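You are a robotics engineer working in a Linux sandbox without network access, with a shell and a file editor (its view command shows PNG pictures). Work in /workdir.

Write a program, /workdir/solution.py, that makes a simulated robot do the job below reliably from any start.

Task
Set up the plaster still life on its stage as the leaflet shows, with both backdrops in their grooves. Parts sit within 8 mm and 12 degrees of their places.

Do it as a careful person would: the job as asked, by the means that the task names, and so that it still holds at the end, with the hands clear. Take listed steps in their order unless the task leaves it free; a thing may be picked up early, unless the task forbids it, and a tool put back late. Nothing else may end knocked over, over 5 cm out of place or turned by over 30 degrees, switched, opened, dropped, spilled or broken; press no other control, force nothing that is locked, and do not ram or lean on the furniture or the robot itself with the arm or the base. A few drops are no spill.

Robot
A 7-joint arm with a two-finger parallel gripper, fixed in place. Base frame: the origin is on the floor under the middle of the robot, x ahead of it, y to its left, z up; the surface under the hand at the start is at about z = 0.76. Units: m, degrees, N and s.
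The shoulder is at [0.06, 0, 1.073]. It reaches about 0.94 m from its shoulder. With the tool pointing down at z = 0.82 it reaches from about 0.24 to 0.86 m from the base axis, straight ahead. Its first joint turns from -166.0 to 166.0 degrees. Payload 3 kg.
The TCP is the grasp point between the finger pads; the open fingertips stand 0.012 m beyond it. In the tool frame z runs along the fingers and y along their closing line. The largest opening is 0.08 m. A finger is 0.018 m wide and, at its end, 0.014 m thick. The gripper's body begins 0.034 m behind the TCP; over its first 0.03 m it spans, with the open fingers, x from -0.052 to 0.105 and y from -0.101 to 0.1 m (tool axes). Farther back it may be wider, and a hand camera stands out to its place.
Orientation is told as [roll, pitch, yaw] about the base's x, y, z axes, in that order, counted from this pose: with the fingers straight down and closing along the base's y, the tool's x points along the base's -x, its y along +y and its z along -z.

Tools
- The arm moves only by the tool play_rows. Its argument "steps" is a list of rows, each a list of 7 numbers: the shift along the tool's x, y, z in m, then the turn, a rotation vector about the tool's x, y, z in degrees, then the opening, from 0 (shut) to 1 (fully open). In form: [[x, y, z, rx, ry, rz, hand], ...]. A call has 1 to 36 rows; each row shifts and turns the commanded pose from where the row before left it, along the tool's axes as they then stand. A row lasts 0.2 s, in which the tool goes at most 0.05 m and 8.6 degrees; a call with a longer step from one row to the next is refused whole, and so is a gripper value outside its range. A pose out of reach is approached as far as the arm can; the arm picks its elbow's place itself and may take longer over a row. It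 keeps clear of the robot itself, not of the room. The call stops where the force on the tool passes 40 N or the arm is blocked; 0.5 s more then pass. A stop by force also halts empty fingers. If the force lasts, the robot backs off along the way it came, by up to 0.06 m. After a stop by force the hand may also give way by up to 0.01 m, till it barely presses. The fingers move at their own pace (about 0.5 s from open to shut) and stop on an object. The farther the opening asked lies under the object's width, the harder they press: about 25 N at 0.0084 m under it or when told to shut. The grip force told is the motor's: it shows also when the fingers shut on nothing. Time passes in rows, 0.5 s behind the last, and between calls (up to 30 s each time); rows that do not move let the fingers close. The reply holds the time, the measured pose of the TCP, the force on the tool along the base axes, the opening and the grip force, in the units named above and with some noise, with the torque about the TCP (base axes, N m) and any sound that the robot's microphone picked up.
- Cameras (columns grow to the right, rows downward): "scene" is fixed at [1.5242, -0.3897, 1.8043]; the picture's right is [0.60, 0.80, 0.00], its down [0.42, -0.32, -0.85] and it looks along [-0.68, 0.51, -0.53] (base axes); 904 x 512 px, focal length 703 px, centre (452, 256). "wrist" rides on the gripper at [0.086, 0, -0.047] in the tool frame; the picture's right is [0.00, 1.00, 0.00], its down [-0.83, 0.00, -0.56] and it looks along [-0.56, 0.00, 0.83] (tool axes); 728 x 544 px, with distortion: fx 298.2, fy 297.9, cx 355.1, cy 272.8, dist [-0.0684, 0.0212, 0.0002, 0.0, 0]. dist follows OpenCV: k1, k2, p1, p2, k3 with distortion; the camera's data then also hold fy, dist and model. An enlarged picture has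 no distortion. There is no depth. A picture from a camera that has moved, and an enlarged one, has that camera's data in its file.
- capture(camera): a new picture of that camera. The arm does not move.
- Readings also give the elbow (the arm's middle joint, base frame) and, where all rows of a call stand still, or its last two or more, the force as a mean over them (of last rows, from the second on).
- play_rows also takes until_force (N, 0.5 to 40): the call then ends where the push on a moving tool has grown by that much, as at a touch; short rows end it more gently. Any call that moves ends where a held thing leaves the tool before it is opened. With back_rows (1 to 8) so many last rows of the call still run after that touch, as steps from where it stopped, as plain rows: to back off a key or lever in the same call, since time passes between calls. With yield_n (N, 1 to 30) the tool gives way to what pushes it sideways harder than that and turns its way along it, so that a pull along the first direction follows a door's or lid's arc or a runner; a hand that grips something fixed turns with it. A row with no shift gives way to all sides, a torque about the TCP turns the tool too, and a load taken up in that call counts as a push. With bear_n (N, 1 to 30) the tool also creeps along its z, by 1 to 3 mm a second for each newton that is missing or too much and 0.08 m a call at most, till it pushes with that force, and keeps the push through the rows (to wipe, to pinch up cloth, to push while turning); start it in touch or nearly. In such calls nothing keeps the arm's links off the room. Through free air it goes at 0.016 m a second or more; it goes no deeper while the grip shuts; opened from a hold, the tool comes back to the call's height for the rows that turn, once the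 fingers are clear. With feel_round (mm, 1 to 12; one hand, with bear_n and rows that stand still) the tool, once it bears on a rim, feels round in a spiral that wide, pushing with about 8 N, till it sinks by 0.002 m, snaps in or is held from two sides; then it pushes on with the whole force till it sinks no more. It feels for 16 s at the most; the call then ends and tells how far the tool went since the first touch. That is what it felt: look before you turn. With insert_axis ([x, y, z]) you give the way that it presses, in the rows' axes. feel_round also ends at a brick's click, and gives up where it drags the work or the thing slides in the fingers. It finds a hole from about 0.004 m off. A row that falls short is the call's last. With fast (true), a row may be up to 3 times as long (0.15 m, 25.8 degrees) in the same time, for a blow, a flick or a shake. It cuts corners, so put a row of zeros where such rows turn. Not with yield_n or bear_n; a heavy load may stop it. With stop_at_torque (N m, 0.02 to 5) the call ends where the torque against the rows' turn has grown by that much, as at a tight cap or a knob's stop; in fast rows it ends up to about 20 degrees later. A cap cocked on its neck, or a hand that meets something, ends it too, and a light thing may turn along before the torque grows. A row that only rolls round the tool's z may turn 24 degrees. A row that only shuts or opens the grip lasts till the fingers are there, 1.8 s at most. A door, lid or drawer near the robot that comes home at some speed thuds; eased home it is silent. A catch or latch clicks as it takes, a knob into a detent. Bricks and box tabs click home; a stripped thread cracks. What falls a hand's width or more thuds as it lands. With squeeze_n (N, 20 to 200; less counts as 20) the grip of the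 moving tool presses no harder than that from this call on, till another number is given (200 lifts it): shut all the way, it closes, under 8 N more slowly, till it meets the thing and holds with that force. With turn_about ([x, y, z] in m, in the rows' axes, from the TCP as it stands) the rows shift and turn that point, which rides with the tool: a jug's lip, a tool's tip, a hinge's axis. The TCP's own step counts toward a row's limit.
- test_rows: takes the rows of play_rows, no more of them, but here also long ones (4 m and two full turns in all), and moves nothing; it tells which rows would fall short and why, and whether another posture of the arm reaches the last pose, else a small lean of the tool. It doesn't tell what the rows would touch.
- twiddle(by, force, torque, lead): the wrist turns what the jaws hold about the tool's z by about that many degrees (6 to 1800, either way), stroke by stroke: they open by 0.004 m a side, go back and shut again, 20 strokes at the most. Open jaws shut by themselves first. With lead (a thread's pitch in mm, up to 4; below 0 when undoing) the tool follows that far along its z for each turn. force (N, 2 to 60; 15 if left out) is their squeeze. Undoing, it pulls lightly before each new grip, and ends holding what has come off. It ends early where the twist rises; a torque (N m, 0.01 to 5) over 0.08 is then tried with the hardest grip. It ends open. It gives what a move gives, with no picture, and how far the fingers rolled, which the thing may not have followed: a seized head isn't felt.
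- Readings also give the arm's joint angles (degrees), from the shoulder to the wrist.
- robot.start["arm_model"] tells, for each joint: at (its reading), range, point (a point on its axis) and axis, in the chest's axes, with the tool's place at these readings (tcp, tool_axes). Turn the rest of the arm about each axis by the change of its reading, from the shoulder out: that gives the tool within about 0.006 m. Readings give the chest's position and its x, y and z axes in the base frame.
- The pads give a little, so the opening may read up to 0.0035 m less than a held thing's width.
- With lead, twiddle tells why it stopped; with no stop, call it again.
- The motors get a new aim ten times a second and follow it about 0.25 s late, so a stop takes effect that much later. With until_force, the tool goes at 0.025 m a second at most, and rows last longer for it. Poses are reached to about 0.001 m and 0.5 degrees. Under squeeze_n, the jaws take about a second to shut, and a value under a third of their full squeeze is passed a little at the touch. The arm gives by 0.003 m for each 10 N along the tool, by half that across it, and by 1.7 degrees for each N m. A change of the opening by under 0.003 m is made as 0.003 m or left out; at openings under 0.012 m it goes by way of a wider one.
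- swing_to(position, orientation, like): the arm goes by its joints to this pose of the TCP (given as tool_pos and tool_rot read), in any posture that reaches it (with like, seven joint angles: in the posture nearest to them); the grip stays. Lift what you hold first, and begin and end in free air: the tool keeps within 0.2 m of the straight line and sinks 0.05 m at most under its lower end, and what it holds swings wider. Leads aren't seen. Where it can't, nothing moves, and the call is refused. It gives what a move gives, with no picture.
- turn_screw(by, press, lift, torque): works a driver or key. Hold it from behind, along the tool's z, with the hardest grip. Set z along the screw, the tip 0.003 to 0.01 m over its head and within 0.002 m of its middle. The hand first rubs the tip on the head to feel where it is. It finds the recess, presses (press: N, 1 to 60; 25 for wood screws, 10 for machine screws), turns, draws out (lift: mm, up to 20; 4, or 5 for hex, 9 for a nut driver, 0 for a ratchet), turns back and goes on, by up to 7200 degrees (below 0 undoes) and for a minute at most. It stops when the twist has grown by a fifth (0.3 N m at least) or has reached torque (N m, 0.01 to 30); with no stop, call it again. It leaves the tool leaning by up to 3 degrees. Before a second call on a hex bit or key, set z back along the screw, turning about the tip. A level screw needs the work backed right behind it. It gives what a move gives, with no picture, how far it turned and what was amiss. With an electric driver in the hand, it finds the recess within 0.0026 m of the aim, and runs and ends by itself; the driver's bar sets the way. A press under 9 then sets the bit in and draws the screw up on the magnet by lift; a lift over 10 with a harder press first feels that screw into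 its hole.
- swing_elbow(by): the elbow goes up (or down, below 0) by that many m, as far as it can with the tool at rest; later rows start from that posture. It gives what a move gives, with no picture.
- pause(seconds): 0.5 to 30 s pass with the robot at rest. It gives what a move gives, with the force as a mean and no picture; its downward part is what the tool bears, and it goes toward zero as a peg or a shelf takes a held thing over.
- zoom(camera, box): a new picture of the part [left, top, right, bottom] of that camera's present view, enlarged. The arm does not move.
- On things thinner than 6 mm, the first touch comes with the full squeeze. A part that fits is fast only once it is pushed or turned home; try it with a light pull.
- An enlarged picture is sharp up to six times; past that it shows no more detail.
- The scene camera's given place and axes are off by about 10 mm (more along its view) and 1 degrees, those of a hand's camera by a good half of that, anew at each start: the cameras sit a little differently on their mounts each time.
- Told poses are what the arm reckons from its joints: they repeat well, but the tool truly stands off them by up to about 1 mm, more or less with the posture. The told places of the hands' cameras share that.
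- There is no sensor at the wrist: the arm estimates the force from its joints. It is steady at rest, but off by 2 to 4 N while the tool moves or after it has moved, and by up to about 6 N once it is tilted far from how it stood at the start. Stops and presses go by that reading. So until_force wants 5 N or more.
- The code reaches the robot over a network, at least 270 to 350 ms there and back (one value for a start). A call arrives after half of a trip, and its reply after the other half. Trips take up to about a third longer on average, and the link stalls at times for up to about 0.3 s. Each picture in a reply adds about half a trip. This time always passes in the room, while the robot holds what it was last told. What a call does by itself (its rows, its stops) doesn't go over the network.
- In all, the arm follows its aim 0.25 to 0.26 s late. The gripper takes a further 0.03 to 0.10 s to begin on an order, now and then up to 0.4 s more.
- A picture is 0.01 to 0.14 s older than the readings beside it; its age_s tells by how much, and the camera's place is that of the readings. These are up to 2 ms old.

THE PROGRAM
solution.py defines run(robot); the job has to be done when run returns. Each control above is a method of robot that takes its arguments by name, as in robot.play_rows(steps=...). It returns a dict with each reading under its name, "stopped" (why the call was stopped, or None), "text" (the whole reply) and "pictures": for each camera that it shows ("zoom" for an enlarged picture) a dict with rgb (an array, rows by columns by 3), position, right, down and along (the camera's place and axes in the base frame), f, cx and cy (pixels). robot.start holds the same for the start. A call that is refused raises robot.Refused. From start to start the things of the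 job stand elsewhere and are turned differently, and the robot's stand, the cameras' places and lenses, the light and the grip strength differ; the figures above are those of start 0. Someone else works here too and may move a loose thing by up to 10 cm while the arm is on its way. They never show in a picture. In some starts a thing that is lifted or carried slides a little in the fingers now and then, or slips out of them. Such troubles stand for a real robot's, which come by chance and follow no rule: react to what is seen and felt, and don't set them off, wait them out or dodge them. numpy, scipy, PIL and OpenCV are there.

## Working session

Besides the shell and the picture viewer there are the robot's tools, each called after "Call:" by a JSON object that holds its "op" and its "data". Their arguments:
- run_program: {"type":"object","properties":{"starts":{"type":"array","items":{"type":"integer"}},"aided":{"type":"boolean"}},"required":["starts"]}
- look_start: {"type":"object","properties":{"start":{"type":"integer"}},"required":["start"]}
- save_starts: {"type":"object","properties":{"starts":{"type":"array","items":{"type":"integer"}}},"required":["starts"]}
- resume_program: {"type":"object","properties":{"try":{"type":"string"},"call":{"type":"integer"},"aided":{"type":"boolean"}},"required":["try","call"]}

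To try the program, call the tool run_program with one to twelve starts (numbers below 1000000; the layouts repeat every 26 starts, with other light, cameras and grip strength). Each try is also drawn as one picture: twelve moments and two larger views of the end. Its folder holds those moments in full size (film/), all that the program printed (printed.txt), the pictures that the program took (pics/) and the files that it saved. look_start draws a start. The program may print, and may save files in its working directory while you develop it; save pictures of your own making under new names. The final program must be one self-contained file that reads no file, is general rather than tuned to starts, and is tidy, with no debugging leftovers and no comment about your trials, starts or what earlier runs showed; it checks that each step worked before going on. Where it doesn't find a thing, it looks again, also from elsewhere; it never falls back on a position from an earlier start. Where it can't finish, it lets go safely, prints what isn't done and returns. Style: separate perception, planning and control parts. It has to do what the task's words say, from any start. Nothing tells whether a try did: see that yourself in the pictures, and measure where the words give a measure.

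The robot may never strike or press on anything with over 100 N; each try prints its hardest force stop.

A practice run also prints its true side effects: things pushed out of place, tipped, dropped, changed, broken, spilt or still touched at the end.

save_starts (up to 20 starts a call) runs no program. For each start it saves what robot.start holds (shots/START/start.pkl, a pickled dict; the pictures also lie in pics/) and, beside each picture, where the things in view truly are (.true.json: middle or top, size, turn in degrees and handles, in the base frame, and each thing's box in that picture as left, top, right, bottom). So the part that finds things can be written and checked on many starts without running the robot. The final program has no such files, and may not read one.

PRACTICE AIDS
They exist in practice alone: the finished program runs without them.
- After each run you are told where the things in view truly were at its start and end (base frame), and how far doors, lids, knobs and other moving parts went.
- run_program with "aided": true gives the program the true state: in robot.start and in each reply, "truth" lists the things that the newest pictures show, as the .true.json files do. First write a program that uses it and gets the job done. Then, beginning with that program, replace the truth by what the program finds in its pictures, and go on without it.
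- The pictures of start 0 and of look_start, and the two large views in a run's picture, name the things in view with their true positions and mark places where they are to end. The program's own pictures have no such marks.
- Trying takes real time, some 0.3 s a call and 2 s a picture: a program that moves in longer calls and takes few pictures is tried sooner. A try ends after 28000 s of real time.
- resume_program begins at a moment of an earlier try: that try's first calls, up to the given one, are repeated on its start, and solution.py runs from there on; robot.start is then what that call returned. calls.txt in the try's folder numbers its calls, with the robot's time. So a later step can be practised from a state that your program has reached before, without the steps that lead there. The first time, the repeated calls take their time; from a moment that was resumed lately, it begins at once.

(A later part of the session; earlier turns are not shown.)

```bash
cd /workdir; cat src/50_grasps.py src/55_planner.py
```

```text
# ======================================================================================
# Planning: grasps
# ======================================================================================

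DOWN = np.diag([-1.0, 1.0, -1.0])

# A grasp is the tool's pose in the thing's frame. Its pads touch where the thing is `width` thick;
# `span` is the most room that the thing takes up between the fingers.
Grasp = namedtuple("Grasp", "tool width span cost")

# The tool's poses in a backdrop's frame before and after a finger slides under it; `side` is up along its y.
Hook = namedtuple("Hook", "grasp start tool opening side cost")
HOOK_OPENINGS = (0.03, FULL_OPENING)
HOOK_OVERLAPS = ((0.007, 4.0), (0.01, 2.5), (0.015, 1.0), (0.024, 0.0))

# Held this far from its end, a backdrop does not turn in the fingers when that end touches down.
BEST_LEVER = 0.042


def pinch(point, tilt, back=0.0, spin=0.0):
    """The tool closing along y on a point, from above but tilted about y, and drawn back a little."""
    return pose(turn(UP, spin) @ turn(EY, tilt) @ DOWN, point) @ pose(None, (0, 0, -back))


def cone_width(height):
    return 0.022 - 0.55 * height


def make_grasps():
    slants = [(tilt, back) for tilt in range(-70, 71, 10) for back in ((0.0, 0.005) if abs(tilt) > 30 else (0.0,))]
    grasps = {
        "cube": [Grasp(pinch((0, 0, 0), tilt, back), 0.048, 0.048, 40 * back)
                 for tilt in range(-40, 41, 10) for back in (0.002, 0.008, 0.014)],
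        "tube": [Grasp(pinch((0, 0, z), tilt, back), 0.042, 0.042, cost + 200 * back)
                 for tilt, back in slants for z, cost in ((0.008, 0.0), (0.018, 0.3), (0.027, 1.2))],
        "prism": [Grasp(pinch((0, 0, z), tilt, back, spin), width, width, cost + extra + 200 * back)
                  for tilt, back in slants for z, cost in ((0.003, 0.0), (0.011, 0.3), (0.019, 1.2))
                  for spin, width, extra in ((0, 0.0416, 0.0), (90, 0.048, 1.5))],
        "cone": [Grasp(pinch((0, 0, z), tilt, back), cone_width(z - 0.011), cone_width(z - 0.016), cost + 60 * back)
                 for tilt in range(-100, 101, 10) for z, cost in ((-0.016, 0.3), (-0.004, 0.0), (0.012, 0.6))
                 for back in ((0.0, 0.007) if abs(tilt) > 40 else (0.0,))],
        "ball": [Grasp(pinch((0, 0, 0), 0, back), 0.044, 0.044, cost) for back, cost in ((0.002, 0.0), (0.006, 1.5))],
    }
    for name, backdrop in BACKDROPS.items():
        half_x, half_y, half_z = backdrop.half
        grasps[name] = [Grasp(pinch((x, 0, half_z - depth), tilt), 2 * half_y, 0.014,
                              45 * abs(half_x - abs(x) - BEST_LEVER) + cost)
                        for x in np.linspace(-1, 1, 9) * (half_x - 0.016) for tilt in range(-50, 51, 10)
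                        for depth, cost in ((0.027, 0.0), (0.018, 0.5), (0.011, 1.5))]
    return {name: sorted(each, key=lambda g: g.cost + 4 * g.tool[2, 2]) for name, each in grasps.items()}


def make_hooks(half):
    """Ways to take a backdrop that lies too low for the hand to come at it edgewise.

    The hand comes more steeply, by the skew, and slides one finger under the rim. As it rises,
    the backdrop turns up between the fingers, into an ordinary grasp."""
    half_x, half_y, half_z = half
    rims = [(x, half_z, tilt, abs(tilt), abs(x))
            for x, tilt in grid(np.linspace(-1, 1, 7) * (half_x - 0.016), [-25, 0, 25])]
    rims += [(side * half_x, half_z, side * tilt, 0, 0.03) for side, tilt in grid([-1, 1], [30, 45, 60])]
    rims += [(side * half_x, z, side * 62, 28, abs(z)) for side, z in grid([-1, 1], np.linspace(-0.045, 0.045, 4))]
    hooks = []
    for (x, z, tilt, slant, lever), (overlap, cost) in product(rims, HOOK_OVERLAPS):
        grasp = Grasp(pinch((x, 0, z), tilt, FINGERTIP - overlap), 2 * half_y, 0.014, cost + (tilt / 40) ** 2)
        depth = overlap + 0.009 * np.tan(np.radians(slant))
        for side, skew, opening in grid([-1, 1], [0, 15, 25, 35, 43, 49, 55], HOOK_OPENINGS):
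            sin, cos = np.sin(np.radians(skew)), np.cos(np.radians(skew))
            if (depth * sin + 2 * half_y) / cos + 0.012 < opening:
                on_rim = grasp.tool @ pose(turn(EX, side * skew), (0, -side * half_y, FINGERTIP - depth))
                to_tcp = (0, side * (opening / 2 - max(0.007 - 2 * depth * sin, 0)), depth - FINGERTIP)
                tool = shifted(on_rim @ pose(None, to_tcp), 0.004 * sin * grasp.tool[:3, 2])
                start = shifted(tool, -(depth * cos + 0.018) * grasp.tool[:3, 2])
                risk = (skew / 43) ** 4 * (1 + lever / 0.05)
                hooks.append(Hook(grasp, start, tool, opening, side, grasp.cost + risk + 6 * opening))
    return hooks


def make_symmetries():
    """The turns that leave each thing looking the same."""
    def spins(step):
        return turn(UP, np.arange(0, 360, step))

    def with_flips(rotations):
        return np.concatenate([rotations, rotations @ turn(EX, 180)])

    leans = [turn(EX, a) @ turn(EY, b) for a in (-20, 0, 20) for b in range(-45, 46, 15)]
    rotations = {"cube": Rotation.create_group("O").as_matrix(), "tube": with_flips(spins(10)), "cone": spins(10),
                 "ball": np.concatenate([spins(10) @ lean for lean in leans]), "prism": with_flips(spins(60)),
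                 **{name: with_flips(spins(180)) for name in BACKDROPS}}
    return {name: pose(R) for name, R in rotations.items()}


GRASPS = make_grasps()
HOOKS = {name: make_hooks(backdrop.half) for name, backdrop in BACKDROPS.items()}
SYMMETRIES = make_symmetries()

# Let go leaning by no more than this (degrees), a part settles on its foot.
SAFE_LEAN = {"tube": 18.0, "cone": 33.0, "prism": 20.0}
LYING = {"tube": turn(EY, 90), "cone": turn(EY, 105.4), "prism": turn(EY, 90) @ turn(UP, 30)}


# ======================================================================================
# Planning: stances, transfers and pushes
# ======================================================================================

FINGER_ROOM = 0.007
RELEASE_ROOM = 0.004
LEAST_GAP = 0.0025
LEAST_SPARE = 6.0
STEEPEST_TILT = 68.0
GRIPPING_SKEW = 27.0
HOVER = 0.06
EASY_COST, FAIR_COST, ANY_COST = 5.0, 9.0, 1000.0
PULL_HOVER, PULL_SLACK = 0.005, 0.007
CUBE_RUN_UPS = np.array([0.066, 0.08, 0.094])

# A backdrop is tipped so far, dipped so deep into its groove, and slid on till so far past its end.
TIP_ANGLE, BITE, OVERRUN = 6.0, 0.006, 0.0035

Places = namedtuple("Places", "poses costs")
Stance = namedtuple("Stance", "cost tool joints place")
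Transfer = namedtuple("Transfer", "cost grasp pick target")
Pry = namedtuple("Pry", "cost tool joints opening scoop hoist grasp target")
Push = namedtuple("Push", "cost tool joints opening end")


def only(T):
    return Places(T[None], np.zeros(1))


def way_out(T):
    """Upward, but between the open fingers."""
    y = T[..., :3, 1]
    return unit(UP - y[..., 2:] * y)


def tilt_of(T):
    return angle_between(T[..., :3, 2], -UP)


def travel(q, q_now):
    """The cost of the joints' way from where they are, if that is given."""
    return 0.0 if q_now is None else np.abs(q - q_now).sum(1) / 150


def misplacement(name, T, goal):
    """How far (m) and how much turned (degrees) a thing is from a goal, or from one that looks the same."""
    goals = goal @ SYMMETRIES[name]
    distance, angle = pose_gap(T, goals)
    if name in ("tube", "cone"):
        angle = angle_between(T[:3, 2], goals[:, :3, 2])
    return distance[0], 0.0 if name == "ball" else angle.min()


def fingertip_points(rotations, opening):
    return apply(pose(rotations), boxy_shape(hand_blocks(opening)[[0, FINGER_BLOCKS // 2]]).points)


def fingertips_at(rotations, point, inward, floor):
    """Tool poses whose open fingertips, no lower than the floor, touch an upright face at a point."""
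    tips = fingertip_points(rotations, FULL_OPENING)
    depth = tips @ inward
    leading = (depth > depth.max(1, keepdims=True) - 0.001)[..., None]
    position = point - (tips * leading).sum(1) / leading.sum(1)
    return pose(rotations, np.column_stack([position[:, :2], floor - tips[..., 2].min(1)]))


def fingertip_corner_at(point, direction):
    """Poses of the shut tool, with the wrist leaning in the direction, whose lowest corner is at a point."""
    heading = np.degrees(np.arctan2(direction[1], direction[0]))
    lean, quarter, off = grid([20, 28], np.arange(45, 360, 90), [-15, 0, 15]).T
    rotations = turn(UP, heading) @ turn(EY, lean) @ turn(UP, quarter + off) @ DOWN
    tips = fingertip_points(rotations, 0.0)
    return pose(rotations, point - tips[np.arange(len(tips)), tips[..., 2].argmin(1)])


def dragged(T, point, ways):
    """The stage's poses when a point of it is drawn along each of the ways: it swings in behind the point."""
    lever = (point - T[:3, 3]) * [1, 1, 0]
    swing = np.degrees(np.cross(lever, ways)[:, 2] / (lever @ lever + 0.08 ** 2))
    return shifted(turned_about(T, point, turn(UP, swing)), ways)


class Planner:
    """Chooses what the arm can reach without touching anything that it shouldn't."""

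    def __init__(self, kinematics, scene):
        self.kinematics, self.scene = kinematics, scene

    def supposing(self, without=()):
        """A planner for a copy of the scene, which may be changed to try things out."""
        scene = deepcopy(self.scene)
        scene.poses = {name: T for name, T in scene.poses.items() if name not in without}
        return Planner(self.kinematics, scene)

    def surroundings(self, *without):
        return self.scene.world(without), self.scene.clutter()

    # ---------------------------------------------------------------- stances

    def rate(self, T, opening, surroundings, name, at):
        """The cost (infinite if impossible) of lowering the hand to each pose, at a thing; and the joint angles."""
        world, clutter = surroundings
        cost, q = np.full(len(T), np.inf), np.zeros((len(T), 7))
        hand = hand_shape(opening)
        k = np.flatnonzero(tilt_of(T) < STEEPEST_TILT)
        k = k[hand.clearance(T[k], world) > LEAST_GAP]
        to_thing = inverse(np.broadcast_to(at, T.shape)[k])
        way = [shifted(T[k], height * way_out(T[k])) for height in np.linspace(0, HOVER, 4)]
        own = np.min([hand.clearance(to_thing @ poses, SHAPES[name]) for poses in way], 0)
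        gap = np.min([hand.clearance(poses, world) for poses in way], 0)
        k, own, gap = (values[(own > 0.0015) & (gap > LEAST_GAP)] for values in (k, own, gap))
        if not len(k):
            return cost, q
        q[k], spare = self.kinematics.solve(T[k])
        spare = np.minimum(spare, self.kinematics.solve(shifted(T[k], HOVER * UP), q[k])[1])
        gap = np.minimum(gap, arm_clearance(self.kinematics, q[k], world))
        cost[k] = (8 * ramp(gap, 0.014, 0.0) ** 2 + 6 * ramp(spare, 35, 0) ** 2 + (tilt_of(T[k]) / 40) ** 2
                   + 3 * ramp(own, RELEASE_ROOM, 0.0) + 8 * ramp(hand.clearance(T[k], clutter), 0.012, -0.005))
        cost[k[(gap < LEAST_GAP) | (spare < LEAST_SPARE)]] = np.inf
        return cost, q

    def stance(self, name, places, grasp, room, surroundings, bound=ANY_COST, q_now=None):
        """The best pose of the tool that has this grasp on a thing at one of the places; None if none is under the bound."""
        tools = (places.poses[:, None] @ SYMMETRIES[name] @ grasp.tool).reshape(-1, 4, 4)
        at, extra = (np.repeat(values, len(SYMMETRIES[name]), 0) for values in places)
        least = np.where(tilt_of(tools) < STEEPEST_TILT, extra + (tilt_of(tools) / 40) ** 2, np.inf)
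        best, best_rank, order = None, np.inf, np.argsort(least)
        for first in range(0, len(order), 150):
            k = order[first:first + 150]
            k = k[least[k] < min(bound, best_rank)]
            if not len(k):
                break
            cost, q = self.rate(tools[k], grasp.span + 2 * room, surroundings, name, at[k])
            cost += extra[k]
            rank = np.where(cost < bound, cost + travel(q, q_now), np.inf)
            i = np.argmin(rank)
            if rank[i] < best_rank:
                best, best_rank = Stance(cost[i], tools[k[i]], q[i], at[k[i]]), rank[i]
        return best

    def can_hold(self, name, places, room, bound):
        """Whether there is a grasp on a thing at one of the places that costs less than the bound."""
        around = self.surroundings(name)
        return any(self.stance(name, places, grasp, room, around, bound) for grasp in GRASPS[name])

    # ---------------------------------------------------------------- places

    def room_at(self, name, T):
        """The gap to the other things with this one just above each of the poses."""
        others = self.scene.world((name, *BASES))
        return SHAPES[name].clearance(shifted(T, 0.02 * UP), others)

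    def targets(self, name):
        """Where to set a thing down on the stage. The cube stops short: it is pushed from there."""
        goal = self.scene.goal(name)
        if name in RESTS_ON and RESTS_ON[name] in self.scene.poses:
            off = (self.scene.poses[RESTS_ON[name]] - self.scene.goal(RESTS_ON[name]))[:3, 3] * [1, 1, 0]
            goal = shifted(goal, off if name == "ball" else 0.6 * off)
        places = only(goal)
        if name == "cube":
            starts = goal @ pose(None, -CUBE_RUN_UPS[:, None] * EY)
            places = Places(starts, 30 * (CUBE_RUN_UPS - CUBE_RUN_UPS[0]) + [self.cube_push(T, goal).cost for T in starts])
        taken = np.minimum(self.room_at(name, places.poses), self.room_at(name, goal[None])) < 0.002
        return Places(places.poses, np.where(taken, np.inf, places.costs))

    def free_spots(self, name):
        """A few roomy points on the cast board, or failing that on the table near it, and their costs."""
        board = self.scene.poses["board"]
        local = grid(np.linspace(-0.12, 0.12, 9), np.linspace(-0.055, 0.045, 5), [0])
        on_board = apply(board, local[np.linalg.norm(local - BOARD_POCKET, axis=1) > 0.045])
        cells = TABLE_CELLS[self.scene.bare & (np.linalg.norm(TABLE_CELLS - board[:3, 3], axis=1) < 0.3)]
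        cells = cells[self.scene.table_margin(cells, surely=True) > 0.04]
        vacated = [name] if self.is_lying(name) else []
        cells = cells[self.scene.solids(vacated)[1:].distance(cells) > 0.05]
        spots = np.vstack([on_board, cells])
        room = self.scene.screens(vacated).distance(spots + 0.03 * UP)
        costs = (3 * ramp(room, 0.12, 0.04) + 3.0 * (spots[:, 2] < BOARD_TOP - 0.005)
                 + 3 * ramp(STAGE.moved(self.scene.poses["stage"]).distance(spots), 0.14, 0.05))
        chosen = []
        for k in np.argsort(costs + np.linalg.norm(spots - board[:3, 3], axis=1)):
            if room[k] > 0.045 and len(chosen) < 4 and all(np.linalg.norm(spots[k] - spots[j]) > 0.07 for j in chosen):
                chosen.append(k)
        return spots[chosen], costs[chosen]

    def laid_out(self, name, attitudes, attitude_costs):
        """The places of a part in each of the attitudes at each of the free spots."""
        spots, costs = self.free_spots(name)
        heights = -(VERTICES[name] @ attitudes[:, 2].T).min(0)
        poses = pose(attitudes[None], spots[:, None] + heights[:, None] * UP)
        return Places(poses.reshape(-1, 4, 4), np.add.outer(costs, attitude_costs).ravel())

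    def rests(self, name):
        """Where a thing can stand for the time being."""
        board = self.scene.poses["board"]
        if name in BACKDROPS:
            slots = np.array(self.scene.slots(name))
            elsewhere = name not in self.scene.poses or pose_gap(slots, self.scene.poses[name])[0] > 0.03
            return Places(slots, np.where((self.room_at(name, slots) > 0.002) & elsewhere, [20.0, 0.0], np.inf))
        attitudes = board[:3, :3] @ turn(UP, {"cube": [0, 30, 60], "prism": [0, 30]}.get(name, [0]))
        costs = np.zeros(len(attitudes))
        for share in (0.4, 0.7, 1.0) if name in SAFE_LEAN else ():
            attitudes = np.concatenate([attitudes, leaning(share * SAFE_LEAN[name], 12)])
            costs = np.append(costs, [0.5 + 3 * share ** 2] * 12)
        places = self.laid_out(name, attitudes, costs)
        pocket = pose(None, apply(board, BOARD_POCKET + 0.019 * UP))[None]
        if name == "ball" and self.room_at(name, pocket)[0] > 0.015:
            return Places(np.concatenate([pocket, places.poses]), np.append(0.0, places.costs + 4))
        return places

    def lying_rests(self, name):
        """Where a part can lie, best across the arm's reach, to be stood up from there."""
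        headings = np.arange(0, 360, 45)
        outward = self.kinematics.outward(self.scene.poses["board"][:3, 3])
        return self.laid_out(name, turn(UP, headings) @ LYING[name], 3 * np.abs(turn(UP, headings)[:, :, 0] @ outward))

    # ---------------------------------------------------------------- transfers

    def transfer(self, name, targets, q_now=None):
        """The best way to take a thing to one of the targets, or None."""
        source, around = self.scene.poses[name], self.surroundings(name)
        if self.room_at(name, source[None])[0] < -0.005 or not np.isfinite(targets.costs).any():
            return None
        best, bound = None, ANY_COST
        for grasp in GRASPS[name]:
            left = bound - grasp.cost
            pick = self.stance(name, only(source), grasp, FINGER_ROOM, around, left - targets.costs.min(), q_now)
            place = pick and self.stance(name, targets, grasp, RELEASE_ROOM, around, left - pick.cost)
            if place:
                bound = grasp.cost + pick.cost + place.cost
                best = Transfer(bound, grasp, pick, place.place)
        return best

    def pry(self, name, targets, q_now=None):
        """The best way to get a finger under a fallen backdrop, raise it and take it to one of the targets; or None."""
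        around, hooked = self.surroundings(name), []
        for T, opening in product(self.scene.poses[name] @ SYMMETRIES[name], HOOK_OPENINGS):
            hooks = [hook for hook in HOOKS[name] if hook.opening == opening and hook.side * T[2, 1] > 0]
            if hooks:
                costs, q = self.rate(T @ [hook.start for hook in hooks], opening, around, name, T)
                costs += np.array([hook.cost for hook in hooks]) + travel(q, q_now)
                hooked += [(cost, T, hook, joints) for cost, hook, joints in zip(costs, hooks, q) if cost < ANY_COST]
        best, bound = None, ANY_COST
        for cost, T, hook, q in sorted(hooked, key=lambda each: each[0])[:150]:
            if cost > bound:
                break
            end = T @ hook.tool
            if hand_shape(hook.opening).clearance(between(T @ hook.start, end, 0.005, 5), around[0]).min() < 0.001:
                continue
            ways = [self.raising(name, T, hook, q, pull) for pull in (0.0, 0.04, 0.08)]
            lift_cost, scoop, hoist = min(ways, key=lambda way: way[0])
            place = self.stance(name, targets, hook.grasp, RELEASE_ROOM, around, bound - cost - lift_cost)
            if place:
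                bound = cost + lift_cost + place.cost
                best = Pry(bound, T @ hook.start, q, hook.opening, scoop, hoist, hook.grasp, place.place)
        return best

    def raising(self, name, T, hook, q, pull):
        """The cost, and the tool's ways with open and with shut fingers, of raising a hooked backdrop.

        It turns up about its far side, which is drawn in by the pull once it is gripped."""
        tool, grip, corners = T @ hook.tool, hook.grasp.tool, CORNERS * BACKDROPS[name].half
        skew = rotation_vector(hook.tool[:3, :3] @ grip[:3, :3].T)
        share = np.linspace(0, 1, 7)[:, None]
        shut = (1 - share) * np.degrees(np.linalg.norm(skew)) < GRIPPING_SKEW
        shut[0] = False
        plates = T @ pose(Rotation.from_rotvec(share * skew).as_matrix(), grip[:3, 3]) @ pose(None, -grip[:3, 3])
        plates = shifted(plates, shut * (tool - T @ grip)[:3, 3])
        moves = apply(plates, corners) - apply(T, corners)
        ways = -moves[:, np.argmin(apply(plates[-1], corners)[:, 2])]
        ways -= pull * np.cumsum(shut, 0) / shut.sum() * unit(tool[:3, 2] * [1, 1, 0])
        ways[:, 2] = -moves[..., 2].min(1) + 0.01 * share[:, 0]
        lift = shifted(tool, np.vstack([ways, ways[-1] + 0.03 * UP]))
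        scoop, hoist = np.split(lift, [np.sum(~shut)])
        world = self.scene.world([name])
        if (hand_shape(hook.opening).clearance(scoop, world).min() < 0.001
                or hand_shape(hook.grasp.span).clearance(hoist, world).min() < LEAST_GAP
                or self.kinematics.solve(lift, q)[1].min() < LEAST_SPARE):
            return np.inf, scoop, hoist
        gaps = SHAPES[name].clearance(shifted(plates, ways)[1:], self.scene.world((name, *BASES, *PARTS)))
        return 20 * pull + 400 * max(-0.001 - gaps.min(), 0), scoop, hoist

    def is_lying(self, name):
        T = self.scene.poses.get(name)
        return name in LYING and T is not None and misplacement(name, T, np.eye(4))[1] > 40

    def way_aside(self, name, q_now=None):
        """The best transfer of a thing to a rest, upright if it can be; or None."""
        if name in BACKDROPS:
            return self.transfer(name, self.rests(name), q_now) or self.pry(name, self.rests(name), q_now)
        return (self.transfer(name, self.rests(name), q_now)
                or (self.transfer(name, self.lying_rests(name), q_now) if self.is_lying(name) else None))

    def way_to_stage(self, name, q_now=None):
        """The best transfer of a thing to the stage, or to a rest where it can be gripped anew for that; or None."""
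        targets = self.targets(name)
        direct = self.transfer(name, targets, q_now)
        if name in BACKDROPS:
            fallen = self.scene.slot_of(name) is None
            return direct or (self.pry(name, targets, q_now) or self.way_aside(name, q_now) if fallen else None)
        if direct and (direct.cost < FAIR_COST or not self.is_lying(name)):
            return direct
        if not direct and not self.can_hold(name, targets, RELEASE_ROOM, ANY_COST):
            return None
        return (self.transfer(name, self.rests(name), q_now) or direct) if direct else self.way_aside(name, q_now)

    def hindrance(self, name, way):
        """A thing that has to be put aside so that the way, a method of the planner, finds a transfer; or None."""
        poses = self.scene.poses
        ends = np.array([poses[name][:3, 3], self.scene.goal(name)[:3, 3]])
        gaps = {other: SHAPES[other].blocks.moved(poses[other]).distance(ends).min()
                for other in PLACES if other != name and other in poses}
        near = [other for other in gaps if gaps[other] < 0.16]
        near.sort(key=lambda other: (self.scene.is_over("stage", poses[other]), other in BACKDROPS, gaps[other]))
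        for count, other in enumerate(near, 1):
            if way(self.supposing(without=near[:count]), name):
                return other
        return None

    def stranded_by(self, name, names):
        """One of the named parts that the hand can take now, but hardly once this thing is in its place; or None."""
        then = self.supposing()
        then.scene.poses[name] = self.scene.goal(name)
        for other in names:
            if other in PARTS and other != name and self.scene.knows(other):
                source = only(self.scene.poses[other])
                if (pose_gap(source.poses[0], then.scene.poses[name])[0] < 0.22
                        and not then.can_hold(other, source, FINGER_ROOM, FAIR_COST)
                        and self.can_hold(other, source, FINGER_ROOM, FAIR_COST)):
                    return other
        return None

    def lead_in(self, slot, tool, q, run_up):
        """For the held backdrop, seated with the tool at this pose: the best end to lead with, as a direction
        along the groove, and the tool's pose with the backdrop tipped up on that end's corner."""
        name, held, grasp = self.scene.held
        body, things = hand_shape(grasp.span) + SHAPES[name].moved(held), self.scene.world(BASES)
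        half_width, _, half_height = BACKDROPS[name].half
        choices = []
        for along in (slot[:3, 0], -slot[:3, 0]):
            corner = slot[:3, 3] + half_width * along - half_height * UP
            tipped = turned_about(tool, corner, turn(np.cross(UP, along), TIP_ANGLE))
            ends = shifted(tipped, np.outer([-run_up, OVERRUN], along) + 0.02 * UP)
            gap, spare = body.clearance(ends, things).min(), self.kinematics.solve(ends, q)[1].min()
            lever = (corner - tool[:3, 3]) @ along
            choices.append((4 * ramp(gap, 0.008, -0.008) + ramp(spare, 20, -20) + lever / 0.05, along, tipped))
        return min(choices, key=lambda choice: choice[0])[1:]

    # ---------------------------------------------------------------- pushes

    def push(self, name, T, touches, way, opening, standoff, q_now=None):
        """The best of the touching poses from which to push a thing at T along the way."""
        around = self.surroundings(name)
        starts, ends = shifted(touches, -standoff * unit(way)), shifted(touches, way)
        cost, q = self.rate(starts, opening, around, name, T)
        cost += self.rate(ends, opening, around, name, shifted(T, way + standoff * unit(way)))[0]
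        k = np.argmin(cost + travel(q, q_now))
        return Push(cost[k] / 2, starts[k], q[k], opening, ends[k])

    def cube_push(self, T, goal, q_now=None):
        """Pushing the cube to the goal by its front, with the flat back of an open finger."""
        normal = goal[:3, 1]
        way = (goal[:3, 3] - T[:3, 3]) * [1, 1, 0]
        tilts = goal[:3, :3] @ turn(EY, np.arange(-40, 41, 10))
        rotations = np.concatenate([tilts @ DOWN, tilts @ DOWN @ turn(UP, 180)])
        touches = fingertips_at(rotations, T[:3, 3] - 0.024 * normal, normal, STAGE_TOP + 0.034)
        return self.push("cube", T, touches, way, FULL_OPENING, 0.007, q_now)

    def can_set(self, names, bound):
        """Whether the arm can set these things on the stage, one after the other, each for less than the bound."""
        trial = self.supposing()
        for name in names:
            if not trial.can_hold(name, trial.targets(name), RELEASE_ROOM, bound):
                return False
            trial.scene.poses[name] = trial.scene.goal(name)
        return True

    def stage_wish(self, names, allowance):
        """The shift toward the robot that the stage needs for these things to be set on it; None if it needs none.

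        Within the allowance it is shifted for ease, beyond it only as far as it must be."""
        stage = self.scene.poses["stage"]
        inward = -self.kinematics.outward(stage[:3, 3])
        trial = self.supposing(without=["board", *names])
        trial.scene.bare[:] = True
        for nearer in np.arange(0, 0.15, 0.011):
            trial.scene.move_base("stage", shifted(stage, nearer * inward))
            if trial.can_set(names, EASY_COST if nearer + 0.011 <= allowance else ANY_COST):
                return (nearer + 0.005) * inward if nearer else None
        return None

    def stage_pull(self, aim):
        """A pull, by a fingertip's corner in an empty groove, that brings the stage near to a pose; or None."""
        stage, riders = self.scene.poses["stage"], self.scene.riders("stage")
        wish = (aim - stage)[:3, 3]
        world, clutter = self.surroundings("stage", *riders)
        others = Shape(world.blocks[1:], np.vstack([world.points, clutter.points]))
        least_gap = min(0.004, SHAPES["stage"].clearance(stage[None], others)[0] - 0.001)
        options = []
        for name, share, heading in product(BACKDROPS.keys() - riders, np.linspace(-1, 1, 5), range(-75, 76, 15)):
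            slot, direction = self.scene.goal(name), turn(UP, heading) @ unit(wish)
            lengthwise = direction @ slot[:3, 0]
            if abs(lengthwise) > 0.8 and share != np.sign(lengthwise):
                continue
            point = np.append(apply(slot, share * (BACKDROPS[name].half[0] - 0.005) * EX)[:2], STAGE_TOP)
            ways = np.outer(np.linspace(1, 0.25, 4), direction) * min(0.06, wish @ wish / (wish @ direction))
            ends = dragged(stage, point, ways)
            fine = ((SHAPES["stage"].clearance(ends, others) > least_gap)
                    & (self.scene.steadiness(ends) > min(0, self.scene.steadiness(stage))))
            (miss, angle), gain = pose_gap(ends, aim), (ends - stage)[:, :3, 3] @ unit(wish)
            costs = np.where(fine & (gain > 0.005), 200 * (miss - 2 * gain) + (angle / 6) ** 2, np.inf)
            options.append((costs.min(), point, ways[np.argmin(costs)]))
        best, bound = None, ANY_COST
        for cost, point, way in sorted(options, key=lambda option: option[0]):
            if cost < bound:
                touches = fingertip_corner_at(point + PULL_HOVER * UP, unit(way))
                pull = self.push("stage", stage, touches, way + PULL_SLACK * unit(way), 0.0, 0.0)
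                if cost + pull.cost < bound:
                    best, bound = pull, cost + pull.cost
        return best
```

```bash
cd /workdir; cat src/10_geometry.py src/15_things.py src/45_room.py
```

```text
# ======================================================================================
# Geometry
# ======================================================================================

UP = np.array([0.0, 0.0, 1.0])
EX, EY, EZ = np.eye(3)


def unit(v):
    v = np.asarray(v, float)
    return v / np.maximum(np.linalg.norm(v, axis=-1, keepdims=True), 1e-12)


def turn(axis, degrees):
    """Rotation matrix (or a stack of them) about an axis."""
    angle = np.radians(np.asarray(degrees, float))[..., None]
    return Rotation.from_rotvec(unit(axis) * angle).as_matrix()


def rotation_vector(R):
    """The axis times the angle (radians) of a rotation matrix, or of each of a stack; for turns short of a half."""
    axis = (R - np.swapaxes(R, -1, -2))[..., [2, 0, 1], [1, 2, 0]] / 2
    cos = (np.trace(R, axis1=-2, axis2=-1)[..., None] - 1) / 2
    return unit(axis) * np.arctan2(np.linalg.norm(axis, axis=-1, keepdims=True), cos)


def pose(rotation=None, position=(0.0, 0.0, 0.0)):
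    """4 x 4 pose (or a stack of them)."""
    rotation = np.eye(3) if rotation is None else np.asarray(rotation, float)
    position = np.asarray(position, float)
    T = np.zeros(np.broadcast_shapes(rotation.shape[:-2], position.shape[:-1]) + (4, 4))
    T[..., :3, :3], T[..., :3, 3], T[..., 3, 3] = rotation, position, 1.0
    return T


def flat_pose(x, y, z, yaw=0.0):
    return pose(turn(UP, yaw), (x, y, z))


def inverse(T):
    Rt = np.swapaxes(T[..., :3, :3], -1, -2)
    return pose(Rt, -(Rt @ T[..., :3, 3:])[..., 0])


def apply(T, points):
    """Points (n, 3), or one point, carried by a pose or by each of a stack of poses."""
    points = np.asarray(points, float)
    if points.ndim == 1:
        return T[..., :3, :3] @ points + T[..., :3, 3]
    return points @ np.swapaxes(T[..., :3, :3], -1, -2) + T[..., None, :3, 3]


def shifted(T, shift):
    """The pose moved by a vector given in base axes."""
    return pose(T[..., :3, :3], T[..., :3, 3] + shift)


def turned_about(T, point, rotation):
    """The pose turned about a point by a rotation given in base axes."""
    return pose(rotation, point - rotation @ point) @ T


def nudge(six):
    """Small pose from a shift and a rotation vector."""
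    return pose(Rotation.from_rotvec(six[3:]).as_matrix(), six[:3])


def yaw_of(T):
    return np.degrees(np.arctan2(T[..., 1, 0], T[..., 0, 0]))


def wrapped(degrees, period=360.0):
    return (degrees + period / 2) % period - period / 2


def angle_between(a, b):
    return np.degrees(np.arccos(np.clip(np.sum(unit(a) * unit(b), -1), -1, 1)))


def pose_gap(A, B):
    """Distance (m) and angle (degrees) between two poses."""
    cos = (np.sum(A[..., :3, :3] * B[..., :3, :3], (-1, -2)) - 1) / 2
    return (np.linalg.norm(A[..., :3, 3] - B[..., :3, 3], axis=-1),
            np.degrees(np.arccos(np.clip(cos, -1, 1))))


def between(A, B, step, step_degrees):
    """Poses on the straight way from A (left out) to B, no farther apart than the steps."""
    distance, angle = pose_gap(A, B)
    n = max(1, int(np.ceil(max(distance / step, angle / step_degrees))))
    share = np.arange(1, n + 1)[:, None] / n
    spin = Rotation.from_matrix(A[:3, :3].T @ B[:3, :3]).as_rotvec()
    return pose(A[:3, :3] @ Rotation.from_rotvec(share * spin).as_matrix(),
                A[:3, 3] + share * (B[:3, 3] - A[:3, 3]))


def axes_from_z(z, x_hint):
    """Rotation with this z axis and its x axis as near to the hint as can be."""
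    z = unit(z)
    y = unit(np.cross(z, x_hint))
    return np.stack([np.cross(y, z), y, np.broadcast_to(z, y.shape)], -1)


def ring(radius, z, n):
    a = np.arange(n) * 2 * np.pi / n
    return np.stack([radius * np.cos(a), radius * np.sin(a), np.full(n, z)], -1)


def grid(*ranges):
    """All combinations of the given values, one to a row."""
    return np.stack(np.meshgrid(*ranges, indexing="ij"), -1).reshape(-1, len(ranges)).astype(float)


# ======================================================================================
# The shapes of the hand and of the things (m)
# ======================================================================================

CORNERS = grid([-1, 1], [-1, 1], [-1, 1])


class Blocks:
    """A set of boxes, each given by its pose and its half sizes."""

    def __init__(self, poses=(), halves=()):
        self.poses, self.halves = np.reshape(poses, (-1, 4, 4)), np.reshape(halves, (-1, 3))

    def __add__(self, other):
        return Blocks(np.concatenate([self.poses, other.poses]), np.concatenate([self.halves, other.halves]))

    def __getitem__(self, which):
        return Blocks(self.poses[which], self.halves[which])

    def moved(self, T):
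        return Blocks(T @ self.poses, self.halves)

    def corners(self):
        return apply(self.poses, CORNERS * self.halves[:, None]).reshape(-1, 3)

    def distance(self, points):
        """From each point to the nearest box; negative inside one."""
        columns = np.reshape(points, (-1, 3)).T.astype(np.float32)
        nearest = np.ones(columns.shape[1], np.float32)
        for T, half in zip(inverse(self.poses).astype(np.float32), self.halves.astype(np.float32)):
            out = np.abs(T[:3, :3] @ columns + T[:3, 3:]) - half[:, None]
            nearest = np.minimum(nearest, np.sqrt((np.maximum(out, 0) ** 2).sum(0)) + np.minimum(out.max(0), 0))
        return nearest.reshape(np.shape(points)[:-1])

    def crossed(self, eye, points):
        """Whether the line of sight to each point passes through a box."""
        columns = (np.reshape(points, (-1, 3)) - eye).T.astype(np.float32)
        hit = np.zeros(columns.shape[1], bool)
        for T, half in zip(inverse(self.poses), self.halves):
            start, way = apply(T, eye), T[:3, :3].astype(np.float32) @ columns + 1e-12
            a, b = ((limit - start).astype(np.float32)[:, None] / way for limit in (-half, half))
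            enter, leave = np.minimum(a, b).max(0), np.maximum(a, b).min(0)
            hit |= (enter < leave) & (enter < 0.995) & (leave > 0)
        return hit.reshape(np.shape(points)[:-1])


def span(x, y, z):
    """The box between these limits, given in mm."""
    limits = np.sort(np.array([x, y, z], float), 1) / 1000
    return Blocks(pose(None, limits.mean(1)), np.diff(limits)[:, 0] / 2)


def slanted(axis, degrees, middle, half):
    """A turned box, given in mm."""
    return Blocks(pose(turn(axis, degrees), np.array(middle) / 1000), np.array(half) / 1000)


FULL_OPENING = 0.08
FINGERTIP = 0.012
CAMERA_PLACE = np.array([0.086, 0.0, -0.047])
FINGER_BLOCKS = 6
BLOCKS_IN_VIEW = 7


def hand_blocks(opening):
    """The hand in the tool frame: fingers first, then its body, its camera and the wrist."""
    blocks = Blocks()
    for side in (1, -1):
        pad = opening * 500
        blocks += span((-9, 9), (side * pad, side * (pad + 14.5)), (-7, 12))
        blocks += slanted(EX, side * 31, (0, side * (pad + 15), -15), (10, 5.5, 13))
        blocks += span((-10.5, 10.5), (side * (pad + 10), side * (pad + 26.5)), (-34, -24))
    return (blocks + span((-19, 19), (-101, 101), (-62, -34)) + span((-23, 23), (-101, 106), (-112, -62))
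            + span((-53, -19), (-17, 17), (-80, -43)) + slanted(EY, -34, (92, 0, -62), (14, 14, 18))
            + slanted(EY, -21, (55, 0, -83), (36, 6, 6)) + span((-42, 42), (-90, 46), (-160, -104)))


def rectangle(half_x, half_y, z=0.0):
    return np.array([[half_x, half_y, z], [-half_x, half_y, z], [-half_x, -half_y, z], [half_x, -half_y, z]])


TABLE = 0.76

# The frames of the stage and of the cast board lie in the middle of their tops.
STAGE = span((-120, 120), (-85, 85), (-18, 0))
BOARD = span((-160, 160), (-95, 95), (-16, 0))
STAGE_TOP = TABLE + 0.018
BOARD_TOP = TABLE + 0.016
BASES = {"stage": STAGE, "board": BOARD}
GROOVE_DEPTH = 0.012
GROOVE_HALF_WIDTH = 0.0023
GROOVE_END_PLAY = 0.0007
LINE_HALF_WIDTH = 0.0007
BOARD_POCKET = np.array([0.12, -0.047, 0.0])
MARKS = {"cube": flat_pose(-0.0481, 0.0229, 0, 30), "tube": flat_pose(0.0621, 0.0289, 0),
         "prism": flat_pose(0.012, -0.0442, 0)}

# The leaflet's frame lies in the middle of its foot; the sheet leans back along y.
LEAFLET_LEAN = 28.0
LEAFLET_SHEET = slanted(EX, -LEAFLET_LEAN, turn(EX, -LEAFLET_LEAN) @ [0, 1, 148.5], (210, 1, 148.5))
LEAFLET = slanted(EX, -LEAFLET_LEAN, turn(EX, -LEAFLET_LEAN) @ [0, 20, 148.5], (210, 20, 148.5))

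# A backdrop's frame lies in its middle, with x along its width and z along its height.
Backdrop = namedtuple("Backdrop", "half material on_stage on_board")
BACKDROPS = {
    "wide backdrop": Backdrop(np.array([0.1, 0.002, 0.07]), "grey",
                              flat_pose(0.0081, 0.0749, 0.058), flat_pose(-0.045, 0.076, 0.058)),
    "narrow backdrop": Backdrop(np.array([0.065, 0.002, 0.07]), "navy",
                                flat_pose(-0.108, 0.0009, 0.058, 90), flat_pose(0.078, 0.038, 0.058)),
}

# A plaster part's frame lies half way up its axis, z.
BALL_RADIUS = 0.022
BORE_RADIUS = 0.013
VERTICES = {
    "cube": CORNERS * 0.024,
    "tube": np.vstack([ring(0.021, 0.034, 32), ring(0.021, -0.034, 32)]),
    "cone": np.vstack([ring(0.022, -0.04, 32), [[0, 0, 0.04]]]),
    "ball": np.vstack([ring(BALL_RADIUS * np.cos(a), BALL_RADIUS * np.sin(a), 16)
                       for a in np.radians(np.arange(-90, 91, 22.5))]),
    "prism": np.vstack([ring(0.024, 0.026, 6), ring(0.024, -0.026, 6)]),
}
PARTS = tuple(VERTICES)
HALF_HEIGHT = {**{name: v[:, 2].max() for name, v in VERTICES.items()},
               **{name: backdrop.half[2] for name, backdrop in BACKDROPS.items()}}

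# Where each thing belongs in the stage's frame, in the order of the leaflet's steps.
PLACES = {
    **{name: backdrop.on_stage for name, backdrop in BACKDROPS.items()},
    "cube": shifted(MARKS["cube"], 0.024 * UP),
    "tube": shifted(MARKS["tube"], 0.034 * UP),
    "cone": shifted(MARKS["cube"], 0.088 * UP),
    "ball": shifted(MARKS["tube"], (0.068 + np.sqrt(BALL_RADIUS ** 2 - BORE_RADIUS ** 2)) * UP),
    "prism": shifted(MARKS["prism"], 0.026 * UP),
}
RESTS_ON = {"cone": "cube", "ball": "tube"}


# ======================================================================================
# Planning: room to move
# ======================================================================================

FAR = 0.04


class Shape:
    """A body for clearance checks: boxes that fill it, and points along its edges."""

    def __init__(self, blocks=Blocks(), points=()):
        self.blocks, self.points = blocks, np.reshape(points, (-1, 3))

    def __add__(self, other):
        return Shape(self.blocks + other.blocks, np.vstack([self.points, other.points]))

    def moved(self, T):
        return Shape(self.blocks.moved(T), apply(T, self.points))

    def near(self, centre, radius):
        """What there is of this body within a sphere."""
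        local = np.abs(apply(inverse(self.blocks.poses), centre)) - self.blocks.halves
        return Shape(self.blocks[np.linalg.norm(np.maximum(local, 0), axis=1) < radius],
                     self.points[np.linalg.norm(self.points - centre, axis=1) < radius])

    def clearance(self, T, world):
        """The gap to the world with this body at each of the poses; FAR at the most."""
        low, high = self.points.min(0) - FAR, self.points.max(0) + FAR
        gaps = [np.zeros(0)]
        for first in range(0, len(T), 50):
            poses = T[first:first + 50]
            points = apply(poses, self.points)
            centre = points.mean((0, 1))
            near = world.near(centre, np.sqrt(((points - centre) ** 2 @ np.ones(3)).max()) + FAR)
            local = apply(inverse(poses), near.points)
            inside = (local > low) & (local < high)
            inside = inside[..., 0] & inside[..., 1] & inside[..., 2]
            gap = np.full(inside.shape, FAR)
            gap[inside] = self.blocks.distance(local[inside])
            gaps.append(np.minimum(gap.min(1, initial=FAR), near.blocks.distance(points).min(1)))
        return np.concatenate(gaps)


def edge_points(vertices):
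    points = np.vstack([vertices, Outline(None, 0.008).add_solid(vertices).rows[:, :3]])
    return points[np.unique(np.round(points / 0.005), axis=0, return_index=True)[1]]


def boxy_shape(blocks):
    return Shape(blocks, np.vstack([edge_points(corners) for corners in blocks.corners().reshape(-1, 8, 3)]))


@lru_cache(64)
def hand_shape(opening):
    blocks = hand_blocks(opening)
    return Shape(blocks, blocks.corners())


PART_CORES = {"cube": span((-24, 24), (-24, 24), (-24, 24)), "tube": span((-16, 16), (-16, 16), (-34, 34)),
              "cone": span((-9, 9), (-9, 9), (-40, 0)), "ball": span((-14, 14), (-14, 14), (-14, 14)),
              "prism": span((-15, 15), (-18, 18), (-26, 26))}
SHAPES = {"stage": boxy_shape(STAGE), "board": boxy_shape(BOARD), "leaflet": boxy_shape(LEAFLET),
          **{name: boxy_shape(Blocks(np.eye(4), backdrop.half)) for name, backdrop in BACKDROPS.items()},
          **{name: Shape(PART_CORES[name], edge_points(VERTICES[name])) for name in PARTS}}
SCREENS = {**{name: SHAPES[name].blocks for name in ("leaflet", "cube", *BACKDROPS)},
           "tube": span((-20, 20), (-20, 20), (-34, 34)), "ball": span((-19, 19), (-19, 19), (-19, 19)),
           "cone": span((-17, 17), (-17, 17), (-40, -10)) + span((-9, 9), (-9, 9), (-10, 28)),
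           "prism": span((-21, 21), (-21, 21), (-26, 26))}
TABLE_TOP = Shape(span((-3000, 3000), (-3000, 3000), (0, TABLE * 1000)))
UNSEEN = TABLE_TOP.moved(pose(None, 0.27 * UP))
ARM_RADIUS = 0.062


def arm_clearance(kinematics, q, world):
    """The gap between the world and the wrist and forearm, for joint angles (n, 7)."""
    T, joints, _ = kinematics.forward(q)
    elbow, wrist = joints[:, 3], joints[:, 5]
    centres = [apply(T, [0, 0, -0.2]), apply(T, [0, 0, -0.24])]
    centres = np.stack(centres + [wrist + share * (elbow - wrist) for share in (0, 0.15, 0.3, 0.5)], 1)
    return world.blocks.distance(centres).min(1) - ARM_RADIUS


Held = namedtuple("Held", "name pose grasp")
TABLE_STEPS = np.arange(-1.1, 1.1, 0.02)
TABLE_CELLS = grid(TABLE_STEPS, TABLE_STEPS, [TABLE])


class Scene:
    """Where the things were last seen, which of those places are in doubt, and where the table has shown bare."""

    def __init__(self):
        self.poses, self.doubted, self.held = {}, set(), None
        self.bare = np.zeros(len(TABLE_CELLS), bool)
        self.times_seen, self.times_bare = np.zeros((2, len(TABLE_CELLS)))

    def knows(self, name):
        return name in self.poses and name not in self.doubted

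    def put(self, name, T):
        """Notes a thing's pose. A round part that leans gets a level y axis."""
        leans = name in ("tube", "cone") and abs(T[2, 2]) < 0.99
        self.poses[name] = pose(axes_from_z(T[:3, 2], UP), T[:3, 3]) if leans else T
        self.doubted.discard(name)

    def goal(self, name):
        return self.poses["stage"] @ PLACES[name]

    def slots(self, name):
        """A backdrop's pose in its groove in the stage, and in the cast board."""
        return self.goal(name), self.poses["board"] @ BACKDROPS[name].on_board

    def slot_of(self, name):
        """The groove that a backdrop stands at, or None."""
        for slot in self.slots(name):
            distance, angle = misplacement(name, self.poses[name], slot)
            if distance < 0.03 and angle < 7:
                return slot
        return None

    def staged(self, name):
        """The pose, squared up, of a part that stands upright on the stage or on the part meant for it; or None."""
        alike = self.poses[name] @ SYMMETRIES[name]
        T = alike[np.argmax(alike[:, 2, 2])]
        for z in (self.goal(name)[2, 3], STAGE_TOP + HALF_HEIGHT[name]):
            if self.is_over("stage", T) and angle_between(T[:3, 2], UP) < 12 and abs(T[2, 3] - z) < 0.01:
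                return flat_pose(T[0, 3], T[1, 3], z, yaw_of(T))
        return None

    def world(self, without=()):
        """All that is in the way. Till the leaflet is found, something as tall may stand anywhere."""
        ground = TABLE_TOP if "leaflet" in self.poses else UNSEEN
        return sum((SHAPES[name].moved(T) for name, T in self.poses.items() if name not in without), ground)

    def solids(self, without=()):
        """The boxes of the table and of the things that are known to be where they were."""
        return self.world((*without, *self.doubted)).blocks

    def screens(self, without=()):
        """The boxes that may hide other things."""
        return sum((SCREENS[name].moved(self.poses[name]) for name in SCREENS
                    if self.knows(name) and name not in without), Blocks())

    def is_over(self, base, T):
        return np.all(np.abs(apply(inverse(self.poses[base]), T[:3, 3])[:2]) < BASES[base].halves[0, :2])

    def riders(self, base):
        """The things that stand on the stage, or on the cast board."""
        return [name for name in PLACES if name in self.poses and self.is_over(base, self.poses[name])]

    def move_base(self, base, T):
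        shift = T @ inverse(self.poses[base])
        self.poses.update({name: shift @ self.poses[name] for name in self.riders(base)})
        self.put(base, T)

    def table_margin(self, points, surely=False):
        """How far inside the table's edges the points lie.

        From beside the table, its hanging cloth looks like more of it; sure is only what the views agree on."""
        top = ndimage.binary_opening(self.bare.reshape(len(TABLE_STEPS), -1), np.ones((3, 3))).ravel()
        if surely:
            top &= self.times_bare >= np.maximum(0.8 * self.times_seen, 3)
        edges = ConvexHull(TABLE_CELLS[top, :2]).equations
        return -(points[..., :2] @ edges[:, :2].T + edges[:, 2]).max(-1)

    def steadiness(self, stages):
        """For each pose of the stage: positive if it would not tip over the table's edge when a corner is pressed."""
        corners = self.table_margin(apply(stages, STAGE.corners()), surely=True).min(-1)
        return corners + 0.35 * self.table_margin(stages[..., :3, 3], surely=True)

    def clutter(self):
        """Whatever else may stand on the table: posts where it has never shown bare."""
        cells = TABLE_CELLS[~self.bare]
        cells = cells[self.table_margin(cells) > 0.02]
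        cells = cells[self.world().blocks[1:].distance(cells + 0.015 * UP) > 0.035]
        return Shape(points=[cells + height * UP for height in (0.01, 0.035, 0.06, 0.085)])
```

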